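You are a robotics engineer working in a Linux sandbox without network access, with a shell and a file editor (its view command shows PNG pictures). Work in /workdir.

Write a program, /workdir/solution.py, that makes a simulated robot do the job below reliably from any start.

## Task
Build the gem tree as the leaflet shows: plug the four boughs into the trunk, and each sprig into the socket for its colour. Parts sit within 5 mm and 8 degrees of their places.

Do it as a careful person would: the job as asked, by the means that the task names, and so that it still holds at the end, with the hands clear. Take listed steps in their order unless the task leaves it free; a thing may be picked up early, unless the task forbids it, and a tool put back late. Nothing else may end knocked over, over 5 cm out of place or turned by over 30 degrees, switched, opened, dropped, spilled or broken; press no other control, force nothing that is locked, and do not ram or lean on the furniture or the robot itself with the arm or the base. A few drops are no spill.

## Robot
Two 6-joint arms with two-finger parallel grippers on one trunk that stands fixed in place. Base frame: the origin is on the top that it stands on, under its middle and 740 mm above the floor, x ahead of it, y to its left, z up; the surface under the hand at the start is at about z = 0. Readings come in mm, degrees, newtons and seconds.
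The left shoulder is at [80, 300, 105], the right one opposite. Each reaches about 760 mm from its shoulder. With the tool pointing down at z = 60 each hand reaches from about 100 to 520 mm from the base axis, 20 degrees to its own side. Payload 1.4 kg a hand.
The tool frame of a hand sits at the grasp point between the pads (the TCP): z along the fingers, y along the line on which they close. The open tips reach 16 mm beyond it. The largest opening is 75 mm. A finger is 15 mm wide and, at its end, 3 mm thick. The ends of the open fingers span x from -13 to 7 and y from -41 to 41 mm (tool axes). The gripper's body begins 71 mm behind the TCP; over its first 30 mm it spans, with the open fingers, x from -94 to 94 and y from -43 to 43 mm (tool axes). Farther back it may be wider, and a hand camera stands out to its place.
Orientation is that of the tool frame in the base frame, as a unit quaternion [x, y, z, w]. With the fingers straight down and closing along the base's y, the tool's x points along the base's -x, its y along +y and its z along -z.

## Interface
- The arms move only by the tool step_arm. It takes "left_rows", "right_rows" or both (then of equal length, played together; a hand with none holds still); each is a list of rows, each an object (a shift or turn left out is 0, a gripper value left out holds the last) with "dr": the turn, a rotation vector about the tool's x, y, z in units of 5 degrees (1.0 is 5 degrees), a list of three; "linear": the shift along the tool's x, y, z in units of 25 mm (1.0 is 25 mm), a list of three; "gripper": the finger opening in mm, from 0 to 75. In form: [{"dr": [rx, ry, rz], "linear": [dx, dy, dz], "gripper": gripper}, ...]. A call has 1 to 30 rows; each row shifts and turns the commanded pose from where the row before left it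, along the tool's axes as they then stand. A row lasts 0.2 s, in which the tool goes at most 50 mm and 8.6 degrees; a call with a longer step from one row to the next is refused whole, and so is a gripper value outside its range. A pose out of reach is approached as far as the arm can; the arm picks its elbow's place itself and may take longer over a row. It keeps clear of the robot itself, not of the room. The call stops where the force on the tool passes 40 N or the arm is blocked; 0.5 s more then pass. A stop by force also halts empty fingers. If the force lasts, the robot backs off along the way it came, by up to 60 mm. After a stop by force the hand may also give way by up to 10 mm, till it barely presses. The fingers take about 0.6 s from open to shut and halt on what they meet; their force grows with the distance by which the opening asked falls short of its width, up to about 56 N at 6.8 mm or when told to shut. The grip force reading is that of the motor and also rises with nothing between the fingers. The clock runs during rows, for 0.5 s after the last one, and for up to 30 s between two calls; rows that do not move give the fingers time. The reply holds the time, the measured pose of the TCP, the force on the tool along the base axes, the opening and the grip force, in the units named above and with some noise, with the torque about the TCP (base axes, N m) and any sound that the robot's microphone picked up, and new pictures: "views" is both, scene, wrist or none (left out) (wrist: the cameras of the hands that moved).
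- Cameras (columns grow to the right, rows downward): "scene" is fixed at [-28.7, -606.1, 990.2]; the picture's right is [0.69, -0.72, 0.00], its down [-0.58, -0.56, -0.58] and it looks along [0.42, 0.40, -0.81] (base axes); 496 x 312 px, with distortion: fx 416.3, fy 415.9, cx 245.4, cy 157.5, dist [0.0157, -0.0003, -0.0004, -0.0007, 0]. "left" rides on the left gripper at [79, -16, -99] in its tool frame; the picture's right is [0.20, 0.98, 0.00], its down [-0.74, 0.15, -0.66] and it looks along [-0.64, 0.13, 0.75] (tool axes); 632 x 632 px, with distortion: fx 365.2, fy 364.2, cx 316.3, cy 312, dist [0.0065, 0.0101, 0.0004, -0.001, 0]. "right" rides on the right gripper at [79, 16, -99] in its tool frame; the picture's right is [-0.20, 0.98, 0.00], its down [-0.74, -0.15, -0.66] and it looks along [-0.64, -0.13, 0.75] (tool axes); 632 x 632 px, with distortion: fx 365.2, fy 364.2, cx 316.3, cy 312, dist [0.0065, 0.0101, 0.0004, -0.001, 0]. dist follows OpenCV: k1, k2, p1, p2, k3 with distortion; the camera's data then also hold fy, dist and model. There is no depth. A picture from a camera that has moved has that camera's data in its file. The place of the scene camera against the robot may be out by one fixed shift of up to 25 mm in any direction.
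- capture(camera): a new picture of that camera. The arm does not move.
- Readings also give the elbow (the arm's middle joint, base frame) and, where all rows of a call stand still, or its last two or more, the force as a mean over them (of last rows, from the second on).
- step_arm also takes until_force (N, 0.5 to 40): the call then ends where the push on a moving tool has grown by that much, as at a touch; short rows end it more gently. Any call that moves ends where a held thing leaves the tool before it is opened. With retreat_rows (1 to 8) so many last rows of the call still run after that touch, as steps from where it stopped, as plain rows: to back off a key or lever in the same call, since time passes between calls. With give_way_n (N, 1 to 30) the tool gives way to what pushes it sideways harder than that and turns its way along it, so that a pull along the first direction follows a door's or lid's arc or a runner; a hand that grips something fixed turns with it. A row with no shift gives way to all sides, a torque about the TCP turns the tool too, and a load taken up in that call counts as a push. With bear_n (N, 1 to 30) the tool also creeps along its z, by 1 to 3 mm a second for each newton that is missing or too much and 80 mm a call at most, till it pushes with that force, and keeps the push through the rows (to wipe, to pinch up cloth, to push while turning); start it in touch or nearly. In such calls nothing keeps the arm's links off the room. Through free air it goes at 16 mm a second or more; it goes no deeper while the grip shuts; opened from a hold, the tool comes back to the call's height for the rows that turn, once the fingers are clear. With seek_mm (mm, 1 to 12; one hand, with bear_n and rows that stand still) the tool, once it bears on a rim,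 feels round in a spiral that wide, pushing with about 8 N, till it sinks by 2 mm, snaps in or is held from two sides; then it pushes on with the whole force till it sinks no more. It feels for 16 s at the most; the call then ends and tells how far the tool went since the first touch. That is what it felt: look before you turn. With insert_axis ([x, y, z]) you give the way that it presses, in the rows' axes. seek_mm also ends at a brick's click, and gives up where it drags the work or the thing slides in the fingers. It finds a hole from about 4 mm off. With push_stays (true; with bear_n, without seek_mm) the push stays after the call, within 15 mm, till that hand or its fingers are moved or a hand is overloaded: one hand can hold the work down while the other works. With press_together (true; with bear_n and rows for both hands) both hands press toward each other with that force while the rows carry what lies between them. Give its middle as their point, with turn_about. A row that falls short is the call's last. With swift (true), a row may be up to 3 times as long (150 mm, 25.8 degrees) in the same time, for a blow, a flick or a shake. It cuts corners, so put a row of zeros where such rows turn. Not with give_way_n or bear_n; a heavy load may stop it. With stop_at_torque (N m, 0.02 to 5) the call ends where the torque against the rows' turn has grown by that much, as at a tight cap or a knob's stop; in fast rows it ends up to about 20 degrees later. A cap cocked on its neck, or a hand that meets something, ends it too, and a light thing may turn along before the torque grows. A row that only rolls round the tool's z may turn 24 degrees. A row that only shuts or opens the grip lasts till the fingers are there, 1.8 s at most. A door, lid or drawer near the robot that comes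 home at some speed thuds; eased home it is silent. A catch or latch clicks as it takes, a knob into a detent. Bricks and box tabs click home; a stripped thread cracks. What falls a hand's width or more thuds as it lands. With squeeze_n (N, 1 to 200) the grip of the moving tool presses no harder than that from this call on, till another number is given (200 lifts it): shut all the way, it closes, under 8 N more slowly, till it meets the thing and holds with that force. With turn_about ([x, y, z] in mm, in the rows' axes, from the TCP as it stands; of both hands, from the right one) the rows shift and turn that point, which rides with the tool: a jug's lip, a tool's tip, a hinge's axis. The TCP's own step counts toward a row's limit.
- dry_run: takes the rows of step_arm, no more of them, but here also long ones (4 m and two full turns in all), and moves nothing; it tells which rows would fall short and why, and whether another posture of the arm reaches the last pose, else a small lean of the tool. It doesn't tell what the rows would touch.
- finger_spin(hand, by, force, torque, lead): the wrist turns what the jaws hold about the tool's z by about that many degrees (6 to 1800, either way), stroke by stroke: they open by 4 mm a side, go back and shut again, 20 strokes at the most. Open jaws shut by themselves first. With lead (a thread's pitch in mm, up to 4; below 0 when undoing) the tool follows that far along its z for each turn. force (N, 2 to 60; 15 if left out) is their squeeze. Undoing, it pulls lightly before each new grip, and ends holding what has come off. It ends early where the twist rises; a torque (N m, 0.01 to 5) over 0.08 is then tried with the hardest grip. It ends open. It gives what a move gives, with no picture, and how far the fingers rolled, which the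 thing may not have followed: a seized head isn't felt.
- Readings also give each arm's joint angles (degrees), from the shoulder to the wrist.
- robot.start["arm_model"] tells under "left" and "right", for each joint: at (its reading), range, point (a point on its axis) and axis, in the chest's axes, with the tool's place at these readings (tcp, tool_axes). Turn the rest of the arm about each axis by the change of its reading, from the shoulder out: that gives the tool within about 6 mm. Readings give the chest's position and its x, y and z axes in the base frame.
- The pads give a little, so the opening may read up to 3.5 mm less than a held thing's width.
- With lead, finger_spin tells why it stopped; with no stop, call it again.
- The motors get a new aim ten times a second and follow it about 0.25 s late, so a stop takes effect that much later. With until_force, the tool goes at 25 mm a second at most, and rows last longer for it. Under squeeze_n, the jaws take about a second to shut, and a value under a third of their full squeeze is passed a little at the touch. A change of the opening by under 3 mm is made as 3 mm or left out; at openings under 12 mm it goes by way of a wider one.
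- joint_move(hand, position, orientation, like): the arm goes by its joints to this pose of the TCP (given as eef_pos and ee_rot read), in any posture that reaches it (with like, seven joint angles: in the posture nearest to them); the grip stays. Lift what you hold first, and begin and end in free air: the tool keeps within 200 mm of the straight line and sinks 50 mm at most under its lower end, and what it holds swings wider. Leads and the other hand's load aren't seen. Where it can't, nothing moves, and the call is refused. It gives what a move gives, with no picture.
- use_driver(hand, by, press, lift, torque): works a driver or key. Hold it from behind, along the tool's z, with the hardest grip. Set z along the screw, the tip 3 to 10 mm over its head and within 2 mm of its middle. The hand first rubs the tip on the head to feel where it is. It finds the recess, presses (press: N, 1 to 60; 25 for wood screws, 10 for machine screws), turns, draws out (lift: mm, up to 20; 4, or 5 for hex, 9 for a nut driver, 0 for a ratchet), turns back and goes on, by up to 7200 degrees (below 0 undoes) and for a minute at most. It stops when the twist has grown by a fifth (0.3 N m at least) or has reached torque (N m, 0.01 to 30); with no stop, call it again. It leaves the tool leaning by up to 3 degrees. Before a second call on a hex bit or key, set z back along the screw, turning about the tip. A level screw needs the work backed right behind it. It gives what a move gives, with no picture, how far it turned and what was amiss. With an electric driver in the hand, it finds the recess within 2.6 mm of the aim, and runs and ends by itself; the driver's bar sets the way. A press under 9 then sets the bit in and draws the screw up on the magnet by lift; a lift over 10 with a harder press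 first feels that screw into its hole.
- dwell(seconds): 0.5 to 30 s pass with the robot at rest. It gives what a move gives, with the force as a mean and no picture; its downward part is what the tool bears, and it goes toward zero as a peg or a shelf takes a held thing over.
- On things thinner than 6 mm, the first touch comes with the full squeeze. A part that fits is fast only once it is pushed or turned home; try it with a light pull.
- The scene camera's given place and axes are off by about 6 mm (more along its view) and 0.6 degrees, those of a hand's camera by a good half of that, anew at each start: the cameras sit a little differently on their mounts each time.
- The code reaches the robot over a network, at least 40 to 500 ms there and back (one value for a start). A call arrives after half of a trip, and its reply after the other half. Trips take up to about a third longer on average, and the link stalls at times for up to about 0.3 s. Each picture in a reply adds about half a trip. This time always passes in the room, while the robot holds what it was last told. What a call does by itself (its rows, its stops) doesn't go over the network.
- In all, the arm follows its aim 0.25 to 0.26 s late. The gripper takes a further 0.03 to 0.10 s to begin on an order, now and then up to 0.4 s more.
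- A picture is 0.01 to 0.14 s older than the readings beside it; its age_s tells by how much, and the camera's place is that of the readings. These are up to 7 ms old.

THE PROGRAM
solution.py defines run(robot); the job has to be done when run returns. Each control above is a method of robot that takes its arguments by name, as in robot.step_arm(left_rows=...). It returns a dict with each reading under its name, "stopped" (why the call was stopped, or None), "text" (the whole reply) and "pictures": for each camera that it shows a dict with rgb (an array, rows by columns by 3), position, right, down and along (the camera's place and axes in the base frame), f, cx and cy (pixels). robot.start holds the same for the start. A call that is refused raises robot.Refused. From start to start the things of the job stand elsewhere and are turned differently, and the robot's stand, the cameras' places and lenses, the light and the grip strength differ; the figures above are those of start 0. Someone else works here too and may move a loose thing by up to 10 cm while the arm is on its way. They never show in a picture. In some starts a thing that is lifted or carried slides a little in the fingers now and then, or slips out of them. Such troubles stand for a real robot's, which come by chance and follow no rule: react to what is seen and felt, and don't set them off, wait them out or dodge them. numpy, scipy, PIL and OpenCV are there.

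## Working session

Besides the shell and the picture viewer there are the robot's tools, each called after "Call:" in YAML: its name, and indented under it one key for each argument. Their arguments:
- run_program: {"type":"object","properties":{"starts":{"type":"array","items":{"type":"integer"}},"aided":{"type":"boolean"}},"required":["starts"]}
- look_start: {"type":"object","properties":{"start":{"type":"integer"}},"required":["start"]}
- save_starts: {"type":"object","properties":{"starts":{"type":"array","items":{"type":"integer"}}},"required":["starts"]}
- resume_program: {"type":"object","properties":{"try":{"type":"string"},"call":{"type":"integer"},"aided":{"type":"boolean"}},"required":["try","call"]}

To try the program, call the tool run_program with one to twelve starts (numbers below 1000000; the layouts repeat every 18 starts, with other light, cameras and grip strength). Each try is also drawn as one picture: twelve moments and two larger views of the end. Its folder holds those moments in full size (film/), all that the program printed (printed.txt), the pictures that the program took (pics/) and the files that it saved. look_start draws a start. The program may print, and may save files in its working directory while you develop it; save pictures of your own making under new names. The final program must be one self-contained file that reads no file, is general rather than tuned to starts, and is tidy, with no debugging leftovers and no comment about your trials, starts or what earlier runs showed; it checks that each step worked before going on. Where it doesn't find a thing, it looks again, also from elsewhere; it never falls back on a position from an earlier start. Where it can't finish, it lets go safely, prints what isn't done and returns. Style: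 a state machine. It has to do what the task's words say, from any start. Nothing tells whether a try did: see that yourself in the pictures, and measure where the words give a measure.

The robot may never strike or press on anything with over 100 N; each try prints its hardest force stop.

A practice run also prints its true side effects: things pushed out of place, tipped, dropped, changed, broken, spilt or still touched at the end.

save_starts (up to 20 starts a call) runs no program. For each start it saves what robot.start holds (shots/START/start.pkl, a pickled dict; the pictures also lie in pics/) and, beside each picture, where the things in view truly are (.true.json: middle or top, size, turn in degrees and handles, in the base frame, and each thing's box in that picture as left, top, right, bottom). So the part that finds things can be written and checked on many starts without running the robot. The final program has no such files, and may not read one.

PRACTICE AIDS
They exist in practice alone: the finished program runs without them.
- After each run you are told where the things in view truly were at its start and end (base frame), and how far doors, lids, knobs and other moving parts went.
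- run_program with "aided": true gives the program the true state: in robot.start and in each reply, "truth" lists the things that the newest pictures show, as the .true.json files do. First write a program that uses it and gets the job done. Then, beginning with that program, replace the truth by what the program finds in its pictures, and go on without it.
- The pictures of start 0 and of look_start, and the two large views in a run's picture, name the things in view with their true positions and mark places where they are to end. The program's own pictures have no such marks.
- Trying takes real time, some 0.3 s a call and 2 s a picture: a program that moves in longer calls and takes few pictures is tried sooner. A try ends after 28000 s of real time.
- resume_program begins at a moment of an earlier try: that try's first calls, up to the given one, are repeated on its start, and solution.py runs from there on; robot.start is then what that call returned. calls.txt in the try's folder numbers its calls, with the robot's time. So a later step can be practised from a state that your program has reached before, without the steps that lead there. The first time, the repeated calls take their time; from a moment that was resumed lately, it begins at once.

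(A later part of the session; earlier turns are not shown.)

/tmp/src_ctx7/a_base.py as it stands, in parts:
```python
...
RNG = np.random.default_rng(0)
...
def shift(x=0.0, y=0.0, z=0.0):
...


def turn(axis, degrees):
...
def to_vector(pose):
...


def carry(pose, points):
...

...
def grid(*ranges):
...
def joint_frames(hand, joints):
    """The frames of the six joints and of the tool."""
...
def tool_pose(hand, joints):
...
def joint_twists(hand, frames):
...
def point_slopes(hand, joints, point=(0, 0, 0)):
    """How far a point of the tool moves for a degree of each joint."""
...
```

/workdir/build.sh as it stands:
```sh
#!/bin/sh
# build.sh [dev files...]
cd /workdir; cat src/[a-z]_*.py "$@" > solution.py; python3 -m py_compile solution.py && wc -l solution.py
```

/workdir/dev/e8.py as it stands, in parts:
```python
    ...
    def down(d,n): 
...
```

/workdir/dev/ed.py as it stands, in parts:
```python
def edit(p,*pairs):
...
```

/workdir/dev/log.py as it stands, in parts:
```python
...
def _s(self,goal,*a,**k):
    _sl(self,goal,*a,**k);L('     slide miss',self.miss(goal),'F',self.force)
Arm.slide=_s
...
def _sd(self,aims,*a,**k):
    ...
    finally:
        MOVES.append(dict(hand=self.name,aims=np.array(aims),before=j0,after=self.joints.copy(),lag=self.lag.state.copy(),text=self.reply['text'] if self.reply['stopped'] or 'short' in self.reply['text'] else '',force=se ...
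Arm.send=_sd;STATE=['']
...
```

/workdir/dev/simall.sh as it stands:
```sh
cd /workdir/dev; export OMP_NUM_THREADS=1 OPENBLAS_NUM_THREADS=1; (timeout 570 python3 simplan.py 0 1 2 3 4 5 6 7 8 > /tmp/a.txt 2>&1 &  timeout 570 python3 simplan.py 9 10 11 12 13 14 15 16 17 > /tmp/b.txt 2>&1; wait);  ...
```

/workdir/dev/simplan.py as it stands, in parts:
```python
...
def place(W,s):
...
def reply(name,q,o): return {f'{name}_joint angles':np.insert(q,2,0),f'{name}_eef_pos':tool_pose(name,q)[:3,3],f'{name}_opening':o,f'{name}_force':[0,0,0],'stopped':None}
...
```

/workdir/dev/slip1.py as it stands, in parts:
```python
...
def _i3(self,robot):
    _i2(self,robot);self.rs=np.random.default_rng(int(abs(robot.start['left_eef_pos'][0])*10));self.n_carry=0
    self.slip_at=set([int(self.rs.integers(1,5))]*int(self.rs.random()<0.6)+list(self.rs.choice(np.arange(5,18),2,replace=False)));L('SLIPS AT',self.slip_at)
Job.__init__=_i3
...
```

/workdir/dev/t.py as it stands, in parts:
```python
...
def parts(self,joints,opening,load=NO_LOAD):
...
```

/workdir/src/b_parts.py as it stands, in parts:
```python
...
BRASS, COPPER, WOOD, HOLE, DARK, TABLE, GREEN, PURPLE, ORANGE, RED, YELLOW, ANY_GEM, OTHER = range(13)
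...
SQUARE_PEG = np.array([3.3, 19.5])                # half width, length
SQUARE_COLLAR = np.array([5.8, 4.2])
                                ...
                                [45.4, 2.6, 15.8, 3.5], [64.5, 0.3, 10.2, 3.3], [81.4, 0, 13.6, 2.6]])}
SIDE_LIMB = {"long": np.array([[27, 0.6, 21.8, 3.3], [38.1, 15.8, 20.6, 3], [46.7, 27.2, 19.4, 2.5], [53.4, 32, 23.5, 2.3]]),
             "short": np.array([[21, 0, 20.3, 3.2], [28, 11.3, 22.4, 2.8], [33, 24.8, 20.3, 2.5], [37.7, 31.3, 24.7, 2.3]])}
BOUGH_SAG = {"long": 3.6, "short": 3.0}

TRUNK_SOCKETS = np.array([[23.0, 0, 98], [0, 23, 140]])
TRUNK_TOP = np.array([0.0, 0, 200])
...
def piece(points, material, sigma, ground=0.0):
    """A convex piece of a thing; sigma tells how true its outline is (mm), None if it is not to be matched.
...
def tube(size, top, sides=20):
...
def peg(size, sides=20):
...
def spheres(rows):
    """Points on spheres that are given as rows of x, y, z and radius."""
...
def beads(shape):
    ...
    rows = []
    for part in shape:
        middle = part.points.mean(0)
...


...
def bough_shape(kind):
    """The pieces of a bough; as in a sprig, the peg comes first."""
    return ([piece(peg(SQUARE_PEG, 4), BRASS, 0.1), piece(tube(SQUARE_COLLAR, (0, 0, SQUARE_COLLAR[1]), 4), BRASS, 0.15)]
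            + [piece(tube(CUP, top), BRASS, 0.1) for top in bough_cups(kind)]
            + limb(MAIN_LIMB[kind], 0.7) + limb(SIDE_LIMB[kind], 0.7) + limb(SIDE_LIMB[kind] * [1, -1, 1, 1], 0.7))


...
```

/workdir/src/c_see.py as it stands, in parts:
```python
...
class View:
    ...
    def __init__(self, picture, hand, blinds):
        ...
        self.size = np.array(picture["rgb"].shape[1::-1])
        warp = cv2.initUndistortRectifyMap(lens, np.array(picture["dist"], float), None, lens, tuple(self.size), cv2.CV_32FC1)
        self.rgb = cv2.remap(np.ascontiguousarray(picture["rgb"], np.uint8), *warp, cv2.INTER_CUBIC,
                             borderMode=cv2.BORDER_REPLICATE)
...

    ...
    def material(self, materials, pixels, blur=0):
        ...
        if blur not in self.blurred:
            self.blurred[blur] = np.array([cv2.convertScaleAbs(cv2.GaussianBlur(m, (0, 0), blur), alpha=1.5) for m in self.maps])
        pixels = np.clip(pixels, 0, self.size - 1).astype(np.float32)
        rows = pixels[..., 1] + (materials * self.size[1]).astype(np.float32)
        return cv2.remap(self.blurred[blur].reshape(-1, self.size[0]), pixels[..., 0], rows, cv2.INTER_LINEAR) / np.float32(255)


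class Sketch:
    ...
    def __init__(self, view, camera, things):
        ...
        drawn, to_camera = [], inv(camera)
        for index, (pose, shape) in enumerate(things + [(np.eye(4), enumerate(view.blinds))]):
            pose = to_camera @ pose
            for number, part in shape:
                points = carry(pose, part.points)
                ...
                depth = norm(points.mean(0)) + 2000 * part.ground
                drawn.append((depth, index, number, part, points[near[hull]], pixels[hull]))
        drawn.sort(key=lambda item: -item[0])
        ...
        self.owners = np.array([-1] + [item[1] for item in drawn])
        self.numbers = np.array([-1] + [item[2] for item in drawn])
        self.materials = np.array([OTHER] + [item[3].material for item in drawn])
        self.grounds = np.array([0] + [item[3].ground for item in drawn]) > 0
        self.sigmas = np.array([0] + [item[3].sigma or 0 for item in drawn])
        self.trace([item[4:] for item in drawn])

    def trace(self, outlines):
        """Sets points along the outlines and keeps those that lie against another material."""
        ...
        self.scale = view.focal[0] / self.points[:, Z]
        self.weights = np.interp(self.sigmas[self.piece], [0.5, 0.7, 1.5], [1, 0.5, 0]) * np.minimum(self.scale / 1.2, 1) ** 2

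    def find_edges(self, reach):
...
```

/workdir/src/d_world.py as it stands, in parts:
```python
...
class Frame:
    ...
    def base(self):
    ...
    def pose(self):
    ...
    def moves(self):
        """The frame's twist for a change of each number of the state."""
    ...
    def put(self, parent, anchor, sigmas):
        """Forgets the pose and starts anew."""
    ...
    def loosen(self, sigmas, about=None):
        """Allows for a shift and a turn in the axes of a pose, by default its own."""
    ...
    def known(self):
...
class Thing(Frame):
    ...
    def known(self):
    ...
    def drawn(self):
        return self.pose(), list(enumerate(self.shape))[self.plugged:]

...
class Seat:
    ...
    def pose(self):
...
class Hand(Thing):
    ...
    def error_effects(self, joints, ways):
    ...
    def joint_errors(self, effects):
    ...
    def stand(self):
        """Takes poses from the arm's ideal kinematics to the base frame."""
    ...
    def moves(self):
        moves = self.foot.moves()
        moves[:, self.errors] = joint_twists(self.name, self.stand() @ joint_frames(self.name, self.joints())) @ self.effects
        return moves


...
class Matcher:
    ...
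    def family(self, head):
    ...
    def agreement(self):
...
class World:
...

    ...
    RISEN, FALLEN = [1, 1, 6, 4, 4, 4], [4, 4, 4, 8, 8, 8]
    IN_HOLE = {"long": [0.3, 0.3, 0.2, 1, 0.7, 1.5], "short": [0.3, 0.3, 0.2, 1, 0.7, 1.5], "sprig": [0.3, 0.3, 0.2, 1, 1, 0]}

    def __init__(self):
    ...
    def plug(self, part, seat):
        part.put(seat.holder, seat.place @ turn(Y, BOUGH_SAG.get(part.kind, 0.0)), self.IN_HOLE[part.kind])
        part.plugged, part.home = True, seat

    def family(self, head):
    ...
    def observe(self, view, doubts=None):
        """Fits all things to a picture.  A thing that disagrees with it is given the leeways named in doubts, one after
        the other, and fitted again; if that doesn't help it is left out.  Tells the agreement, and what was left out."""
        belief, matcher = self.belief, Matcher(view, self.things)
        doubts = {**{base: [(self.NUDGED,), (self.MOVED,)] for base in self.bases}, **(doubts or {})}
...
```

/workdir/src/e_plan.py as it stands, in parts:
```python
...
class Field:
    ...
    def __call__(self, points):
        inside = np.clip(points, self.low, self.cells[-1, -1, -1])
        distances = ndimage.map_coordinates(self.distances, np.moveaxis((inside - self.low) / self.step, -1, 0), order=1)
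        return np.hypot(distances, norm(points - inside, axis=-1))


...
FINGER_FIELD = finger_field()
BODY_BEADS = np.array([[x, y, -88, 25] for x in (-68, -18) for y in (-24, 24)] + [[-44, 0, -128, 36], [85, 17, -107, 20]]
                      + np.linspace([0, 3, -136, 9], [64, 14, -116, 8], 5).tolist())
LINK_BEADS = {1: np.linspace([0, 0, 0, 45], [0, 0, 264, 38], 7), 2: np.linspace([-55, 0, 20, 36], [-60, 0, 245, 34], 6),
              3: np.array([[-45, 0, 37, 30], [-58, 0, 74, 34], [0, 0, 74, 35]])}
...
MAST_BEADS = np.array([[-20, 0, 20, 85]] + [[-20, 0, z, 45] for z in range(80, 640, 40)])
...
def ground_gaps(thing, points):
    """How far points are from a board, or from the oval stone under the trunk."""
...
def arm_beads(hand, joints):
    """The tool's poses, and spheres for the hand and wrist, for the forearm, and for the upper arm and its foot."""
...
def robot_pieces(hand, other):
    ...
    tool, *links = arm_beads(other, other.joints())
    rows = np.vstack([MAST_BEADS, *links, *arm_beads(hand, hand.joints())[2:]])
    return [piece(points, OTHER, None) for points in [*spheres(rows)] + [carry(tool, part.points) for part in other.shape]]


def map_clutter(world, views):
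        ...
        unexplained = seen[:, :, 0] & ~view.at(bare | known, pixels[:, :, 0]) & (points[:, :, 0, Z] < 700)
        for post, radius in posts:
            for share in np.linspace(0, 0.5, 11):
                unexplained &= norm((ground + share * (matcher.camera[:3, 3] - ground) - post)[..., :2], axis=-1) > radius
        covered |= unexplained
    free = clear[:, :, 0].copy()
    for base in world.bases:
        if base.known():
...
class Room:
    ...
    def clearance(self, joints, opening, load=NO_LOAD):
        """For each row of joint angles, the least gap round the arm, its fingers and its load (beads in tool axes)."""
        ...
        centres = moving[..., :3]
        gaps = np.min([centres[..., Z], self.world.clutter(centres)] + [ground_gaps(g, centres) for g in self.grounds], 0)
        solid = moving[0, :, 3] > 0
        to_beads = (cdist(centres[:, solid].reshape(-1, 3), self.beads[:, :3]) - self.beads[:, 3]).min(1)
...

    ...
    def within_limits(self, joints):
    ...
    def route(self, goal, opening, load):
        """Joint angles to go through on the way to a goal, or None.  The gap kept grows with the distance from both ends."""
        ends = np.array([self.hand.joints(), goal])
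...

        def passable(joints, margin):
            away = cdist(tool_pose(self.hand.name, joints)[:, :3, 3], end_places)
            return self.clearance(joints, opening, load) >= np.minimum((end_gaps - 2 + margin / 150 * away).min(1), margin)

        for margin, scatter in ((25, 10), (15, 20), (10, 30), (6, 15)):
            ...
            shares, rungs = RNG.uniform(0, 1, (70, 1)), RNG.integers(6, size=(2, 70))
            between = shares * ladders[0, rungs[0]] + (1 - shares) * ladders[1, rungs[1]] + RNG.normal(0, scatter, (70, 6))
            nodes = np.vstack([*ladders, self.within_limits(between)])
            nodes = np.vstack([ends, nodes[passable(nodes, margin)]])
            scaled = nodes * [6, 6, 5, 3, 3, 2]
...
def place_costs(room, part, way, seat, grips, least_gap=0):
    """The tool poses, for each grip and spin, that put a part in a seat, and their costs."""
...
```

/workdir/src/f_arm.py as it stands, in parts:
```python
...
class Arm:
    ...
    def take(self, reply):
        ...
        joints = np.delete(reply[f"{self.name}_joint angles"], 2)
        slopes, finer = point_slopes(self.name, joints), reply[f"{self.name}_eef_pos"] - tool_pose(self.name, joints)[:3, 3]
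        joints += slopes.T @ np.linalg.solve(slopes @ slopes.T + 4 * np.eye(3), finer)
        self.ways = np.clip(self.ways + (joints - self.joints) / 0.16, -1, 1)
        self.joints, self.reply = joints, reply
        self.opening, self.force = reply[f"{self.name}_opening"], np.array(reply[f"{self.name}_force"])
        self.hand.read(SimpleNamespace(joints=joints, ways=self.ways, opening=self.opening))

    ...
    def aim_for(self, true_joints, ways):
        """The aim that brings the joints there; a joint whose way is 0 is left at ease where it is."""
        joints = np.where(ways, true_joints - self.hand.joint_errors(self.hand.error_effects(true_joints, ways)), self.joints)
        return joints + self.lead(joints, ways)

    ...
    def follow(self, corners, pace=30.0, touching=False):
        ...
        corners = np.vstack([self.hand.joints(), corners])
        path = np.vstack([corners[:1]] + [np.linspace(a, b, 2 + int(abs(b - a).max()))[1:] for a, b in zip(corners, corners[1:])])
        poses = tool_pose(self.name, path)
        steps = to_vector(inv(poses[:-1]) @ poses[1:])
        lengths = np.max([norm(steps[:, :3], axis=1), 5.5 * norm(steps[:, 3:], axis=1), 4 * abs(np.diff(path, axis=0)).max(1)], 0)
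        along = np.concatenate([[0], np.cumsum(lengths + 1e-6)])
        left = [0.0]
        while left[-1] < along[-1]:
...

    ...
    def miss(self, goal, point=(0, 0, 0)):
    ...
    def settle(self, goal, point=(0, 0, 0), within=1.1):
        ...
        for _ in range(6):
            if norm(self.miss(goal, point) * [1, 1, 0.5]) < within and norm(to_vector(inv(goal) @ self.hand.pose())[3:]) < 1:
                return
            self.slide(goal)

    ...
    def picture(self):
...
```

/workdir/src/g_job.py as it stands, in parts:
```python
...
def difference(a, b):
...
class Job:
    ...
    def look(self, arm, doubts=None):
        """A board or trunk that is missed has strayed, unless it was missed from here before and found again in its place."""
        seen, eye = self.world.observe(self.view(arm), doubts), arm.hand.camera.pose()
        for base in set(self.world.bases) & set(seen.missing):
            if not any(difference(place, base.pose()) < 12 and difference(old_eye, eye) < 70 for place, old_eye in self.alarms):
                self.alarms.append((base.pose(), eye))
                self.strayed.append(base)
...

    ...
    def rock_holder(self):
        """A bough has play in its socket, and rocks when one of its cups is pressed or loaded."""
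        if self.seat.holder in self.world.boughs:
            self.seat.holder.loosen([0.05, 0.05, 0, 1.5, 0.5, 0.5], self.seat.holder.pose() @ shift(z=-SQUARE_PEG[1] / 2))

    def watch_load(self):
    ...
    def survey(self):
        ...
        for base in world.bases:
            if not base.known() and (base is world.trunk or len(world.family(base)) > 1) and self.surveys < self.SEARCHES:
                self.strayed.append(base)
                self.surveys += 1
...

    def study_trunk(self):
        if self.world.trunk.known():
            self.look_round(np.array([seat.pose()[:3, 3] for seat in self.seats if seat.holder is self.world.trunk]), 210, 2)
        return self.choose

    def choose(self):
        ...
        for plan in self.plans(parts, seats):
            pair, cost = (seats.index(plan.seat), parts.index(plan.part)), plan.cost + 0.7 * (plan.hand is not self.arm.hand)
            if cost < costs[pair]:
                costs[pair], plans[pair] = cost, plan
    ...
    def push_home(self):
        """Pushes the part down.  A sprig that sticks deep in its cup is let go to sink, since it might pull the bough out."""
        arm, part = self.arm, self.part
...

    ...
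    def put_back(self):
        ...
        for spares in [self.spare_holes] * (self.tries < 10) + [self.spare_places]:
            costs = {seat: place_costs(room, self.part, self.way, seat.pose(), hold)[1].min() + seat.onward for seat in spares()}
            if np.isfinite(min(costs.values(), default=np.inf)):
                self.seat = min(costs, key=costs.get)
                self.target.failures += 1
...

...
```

```bash
cd /workdir; cat > /tmp/e4.py <<'EOF'
import sys; sys.path.insert(0,'/workdir/dev')
from ed import edit
edit('src/b_parts.py',
(('SIDE_LIMB = {','BOUGH_SAG'),'''SIDE_LIMB = {"long": np.array([[27, 0.6, 21.8, 3.3], [38.1, 15.8, 20.6, 3], [46.7, 27.2, 19.4, 2.5],
                               [53.4, 32, 23.5, 2.3]]),
             "short": np.array([[21, 0, 20.3, 3.2], [28, 11.3, 22.4, 2.8], [33, 24.8, 20.3, 2.5],
                                [37.7, 31.3, 24.7, 2.3]])}
'''),
('''    return ([piece(peg(SQUARE_PEG, 4), BRASS, 0.1), piece(tube(SQUARE_COLLAR, (0, 0, SQUARE_COLLAR[1]), 4), BRASS, 0.15)]
''','''    collar = tube(SQUARE_COLLAR, (0, 0, SQUARE_COLLAR[1]), 4)
    return ([piece(peg(SQUARE_PEG, 4), BRASS, 0.1), piece(collar, BRASS, 0.15)]
'''))
edit('src/c_see.py',
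('''        warp = cv2.initUndistortRectifyMap(lens, np.array(picture["dist"], float), None, lens, tuple(self.size), cv2.CV_32FC1)
''','''        distortion = np.array(picture["dist"], float)
        warp = cv2.initUndistortRectifyMap(lens, distortion, None, lens, tuple(self.size), cv2.CV_32FC1)
'''),
('''            self.blurred[blur] = np.array([cv2.convertScaleAbs(cv2.GaussianBlur(m, (0, 0), blur), alpha=1.5) for m in self.maps])
''','''            self.blurred[blur] = np.array([cv2.convertScaleAbs(cv2.GaussianBlur(layer, (0, 0), blur), alpha=1.5)
                                           for layer in self.maps])
'''),
('''        return cv2.remap(self.blurred[blur].reshape(-1, self.size[0]), pixels[..., 0], rows, cv2.INTER_LINEAR) / np.float32(255)
''','''        stacked = self.blurred[blur].reshape(-1, self.size[0])
        return cv2.remap(stacked, pixels[..., 0], rows, cv2.INTER_LINEAR) / np.float32(255)
'''),
('''        self.weights = np.interp(self.sigmas[self.piece], [0.5, 0.7, 1.5], [1, 0.5, 0]) * np.minimum(self.scale / 1.2, 1) ** 2
''','''        crispness = np.interp(self.sigmas[self.piece], [0.5, 0.7, 1.5], [1, 0.5, 0])
        self.weights = crispness * np.minimum(self.scale / 1.2, 1) ** 2
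'''),
('[(np.eye(4), enumerate(view.blinds))]','[(np.eye(4), view.blinds)]'),
('for number, part in shape:','for part in shape:'),
('drawn.append((depth, index, number, part,','drawn.append((depth, index, part,'),
('''        self.numbers = np.array([-1] + [item[2] for item in drawn])
        self.materials = np.array([OTHER] + [item[3].material for item in drawn])
        self.grounds = np.array([0] + [item[3].ground for item in drawn]) > 0
        self.sigmas = np.array([0] + [item[3].sigma or 0 for item in drawn])
        self.trace([item[4:] for item in drawn])
''','''        self.materials = np.array([OTHER] + [item[2].material for item in drawn])
        self.grounds = np.array([0] + [item[2].ground for item in drawn]) > 0
        self.sigmas = np.array([0] + [item[2].sigma or 0 for item in drawn])
        self.trace([item[3:] for item in drawn])
'''))
edit('src/d_world.py',
('return self.pose(), list(enumerate(self.shape))[self.plugged:]','''"""Its pose and the pieces that show: a peg in its hole doesn't."""
        return self.pose(), self.shape[self.plugged:]'''),
('''        moves = self.foot.moves()
        moves[:, self.errors] = joint_twists(self.name, self.stand() @ joint_frames(self.name, self.joints())) @ self.effects
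''','''        moves, frames = self.foot.moves(), self.stand() @ joint_frames(self.name, self.joints())
        moves[:, self.errors] = joint_twists(self.name, frames) @ self.effects
'''),
('''    IN_HOLE = {"long": [0.3, 0.3, 0.2, 1, 0.7, 1.5], "short": [0.3, 0.3, 0.2, 1, 0.7, 1.5], "sprig": [0.3, 0.3, 0.2, 1, 1, 0]}
''','''    BOUGH_PLAY, SPRIG_PLAY = [0.3, 0.3, 0.2, 1, 0.7, 1.5], [0.3, 0.3, 0.2, 1, 1, 0]
'''),
('''        part.put(seat.holder, seat.place @ turn(Y, BOUGH_SAG.get(part.kind, 0.0)), self.IN_HOLE[part.kind])
''','''        sag, play = (0, self.SPRIG_PLAY) if part.kind == "sprig" else (BOUGH_SAG[part.kind], self.BOUGH_PLAY)
        part.put(seat.holder, seat.place @ turn(Y, sag), play)
'''),
(('''        """Fits all things to a picture.''','''        belief, matcher = self.belief, Matcher'''),'''        """Fits all things to a picture, and tells the agreement.  A thing that disagrees is given the leeways named
        in doubts, one after the other, and fitted again; if that doesn't help it is left out and told as missing."""
'''))
edit('src/e_plan.py',
('''        distances = ndimage.map_coordinates(self.distances, np.moveaxis((inside - self.low) / self.step, -1, 0), order=1)
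        return np.hypot(distances, norm(points - inside, axis=-1))
''','''        indices = np.moveaxis((inside - self.low) / self.step, -1, 0)
        return np.hypot(ndimage.map_coordinates(self.distances, indices, order=1), norm(points - inside, axis=-1))
'''),
('''BODY_BEADS = np.array([[x, y, -88, 25] for x in (-68, -18) for y in (-24, 24)] + [[-44, 0, -128, 36], [85, 17, -107, 20]]
                      + np.linspace([0, 3, -136, 9], [64, 14, -116, 8], 5).tolist())
''','''BODY_BEADS = np.vstack([grid((-68, -18), (-24, 24), [-88], [25]), [-44, 0, -128, 36],
                        [85, 17, -107, 20], np.linspace([0, 3, -136, 9], [64, 14, -116, 8], 5)])  # with the camera
'''),
('''    rows = np.vstack([MAST_BEADS, *links, *arm_beads(hand, hand.joints())[2:]])
    return [piece(points, OTHER, None) for points in [*spheres(rows)] + [carry(tool, part.points) for part in other.shape]]
''','''    balls = spheres(np.vstack([MAST_BEADS, *links, *arm_beads(hand, hand.joints())[2:]]))
    return [piece(points, OTHER, None) for points in [*balls] + [carry(tool, part.points) for part in other.shape]]
'''),
('''        for post, radius in posts:
            for share in np.linspace(0, 0.5, 11):
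                unexplained &= norm((ground + share * (matcher.camera[:3, 3] - ground) - post)[..., :2], axis=-1) > radius
''','''        for share in np.linspace(0, 0.5, 11):
            on_ray = ground + share * (matcher.camera[:3, 3] - ground)
            for post, radius in posts:
                unexplained &= norm((on_ray - post)[..., :2], axis=-1) > radius
'''),
('''        gaps = np.min([centres[..., Z], self.world.clutter(centres)] + [ground_gaps(g, centres) for g in self.grounds], 0)
''','''        to_grounds = [ground_gaps(ground, centres) for ground in self.grounds]
        gaps = np.min([centres[..., Z], self.world.clutter(centres)] + to_grounds, 0)
'''),
('''"""Joint angles to go through on the way to a goal, or None.  The gap kept grows with the distance from both ends."""''',
'''"""Joint angles to go through to a goal, or None.  The gap kept grows with the distance from both ends."""'''),
('''            return self.clearance(joints, opening, load) >= np.minimum((end_gaps - 2 + margin / 150 * away).min(1), margin)
''','''            needed = np.minimum((end_gaps - 2 + margin / 150 * away).min(1), margin)
            return self.clearance(joints, opening, load) >= needed
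'''),
('''            between = shares * ladders[0, rungs[0]] + (1 - shares) * ladders[1, rungs[1]] + RNG.normal(0, scatter, (70, 6))
            nodes = np.vstack([*ladders, self.within_limits(between)])
''','''            between = shares * ladders[0, rungs[0]] + (1 - shares) * ladders[1, rungs[1]]
            nodes = np.vstack([*ladders, self.within_limits(between + RNG.normal(0, scatter, (70, 6)))])
'''))
edit('src/f_arm.py',
('''        slopes, finer = point_slopes(self.name, joints), reply[f"{self.name}_eef_pos"] - tool_pose(self.name, joints)[:3, 3]
''','''        slopes = point_slopes(self.name, joints)
        finer = reply[f"{self.name}_eef_pos"] - tool_pose(self.name, joints)[:3, 3]
'''),
('''        self.joints, self.reply = joints, reply
        self.opening, self.force = reply[f"{self.name}_opening"], np.array(reply[f"{self.name}_force"])
''','''        self.joints, self.opening, self.reply = joints, reply[f"{self.name}_opening"], reply
'''),
('''        joints = np.where(ways, true_joints - self.hand.joint_errors(self.hand.error_effects(true_joints, ways)), self.joints)
''','''        errors = self.hand.joint_errors(self.hand.error_effects(true_joints, ways))
        joints = np.where(ways, true_joints - errors, self.joints)
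'''),
('''        path = np.vstack([corners[:1]] + [np.linspace(a, b, 2 + int(abs(b - a).max()))[1:] for a, b in zip(corners, corners[1:])])
''','''        legs = [np.linspace(a, b, 2 + int(abs(b - a).max()))[1:] for a, b in zip(corners, corners[1:])]
        path = np.vstack([corners[:1]] + legs)
'''),
('''        lengths = np.max([norm(steps[:, :3], axis=1), 5.5 * norm(steps[:, 3:], axis=1), 4 * abs(np.diff(path, axis=0)).max(1)], 0)
''','''        lengths = np.max([norm(steps[:, :3], axis=1), 5.5 * norm(steps[:, 3:], axis=1),
                          4 * abs(np.diff(path, axis=0)).max(1)], 0)
'''),
('''            if norm(self.miss(goal, point) * [1, 1, 0.5]) < within and norm(to_vector(inv(goal) @ self.hand.pose())[3:]) < 1:
''','''            askew = norm(to_vector(inv(goal) @ self.hand.pose())[3:])
            if norm(self.miss(goal, point) * [1, 1, 0.5]) < within and askew < 1:
'''))
edit('src/g_job.py',
('''"""A board or trunk that is missed has strayed, unless it was missed from here before and found again in its place."""''',
'''"""A board or trunk that is missed has strayed, unless it was missed from here before and hadn't moved."""'''),
('''            if not any(difference(place, base.pose()) < 12 and difference(old_eye, eye) < 70 for place, old_eye in self.alarms):
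''','''            if all(difference(was, base.pose()) > 12 or difference(old_eye, eye) > 70 for was, old_eye in self.alarms):
'''),
('''        if self.seat.holder in self.world.boughs:
            self.seat.holder.loosen([0.05, 0.05, 0, 1.5, 0.5, 0.5], self.seat.holder.pose() @ shift(z=-SQUARE_PEG[1] / 2))
''','''        holder = self.seat.holder
        if holder in self.world.boughs:
            holder.loosen([0.05, 0.05, 0, 1.5, 0.5, 0.5], holder.pose() @ shift(z=-SQUARE_PEG[1] / 2))
'''),
('''            if not base.known() and (base is world.trunk or len(world.family(base)) > 1) and self.surveys < self.SEARCHES:
''','''            needed = base is world.trunk or len(world.family(base)) > 1
            if needed and not base.known() and self.surveys < self.SEARCHES:
'''),
('''            self.look_round(np.array([seat.pose()[:3, 3] for seat in self.seats if seat.holder is self.world.trunk]), 210, 2)
''','''            mouths = [seat.pose()[:3, 3] for seat in self.seats if seat.holder is self.world.trunk]
            self.look_round(np.array(mouths), 210, 2)
'''),
('''            pair, cost = (seats.index(plan.seat), parts.index(plan.part)), plan.cost + 0.7 * (plan.hand is not self.arm.hand)
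''','''            pair = seats.index(plan.seat), parts.index(plan.part)
            cost = plan.cost + 0.7 * (plan.hand is not self.arm.hand)
'''),
('''"""Pushes the part down.  A sprig that sticks deep in its cup is let go to sink, since it might pull the bough out."""''',
'''"""Pushes the part down.  A sprig that sticks deep in its cup is left to sink: it could pull the bough out."""'''),
('''            costs = {seat: place_costs(room, self.part, self.way, seat.pose(), hold)[1].min() + seat.onward for seat in spares()}
''','''            costs = {seat: place_costs(room, self.part, self.way, seat.pose(), hold)[1].min() + seat.onward
                     for seat in spares()}
'''))
edit('dev/log.py',("'F',self.force)","'F',np.array(self.reply[self.name+'_force']))"),("force=self.force,","force=self.reply[self.name+'_force'],"))
edit('dev/slip1.py',("*int(self.rs.random()<0.6)","*int(self.rs.random()<0.4)"),("abs(robot.start['left_eef_pos'][0])*10)","abs(robot.start['left_eef_pos'][0])*10+7)"))
EOF
python3 /tmp/e4.py; ./build.sh; awk 'length>120{print FILENAME":"FNR": "$0}' src/*.py; cd dev;  export OMP_NUM_THREADS=1 OPENBLAS_NUM_THREADS=1; (timeout 280 python3 simplan.py 0 8 > /tmp/a.txt 2>&1 &  timeout 280 python3 t5.py 23:11 > /tmp/b.txt 2>&1; wait); cat /tmp/a.txt /tmp/b.txt | cut -c1-300
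```

```text
2128 solution.py
0  r12(3) r7(5) r6(5) r5(3) r4(3) r3(3) r3(4) r2(5) r8(4) r7(3) r3(3) r3(3) r3(3) r2(3) r7(8) r4(4) r2(3) 39
8  r6(4) r13TS(inf)(17) r4(6) r5(4) r3(3) r5(4) r4(4) l3(3) l2(4) r9(5) l4(4) l4(3) l3(3) l3(3) l2(3) l9(4) r6(3) l2(3) 48
23:11 +++ 0.93 0.91 0.93 0.86 0.81 0.82 0.00 board yaw err 2 17
```

```bash
cd /workdir; ./build.sh dev/log.py dev/slip1.py; rm -rf runs/019_* runs/021_*; df -h /workdir | tail -1
```

```text
2210 solution.py
/dev/vda        252G   16G   66G  20% /
```

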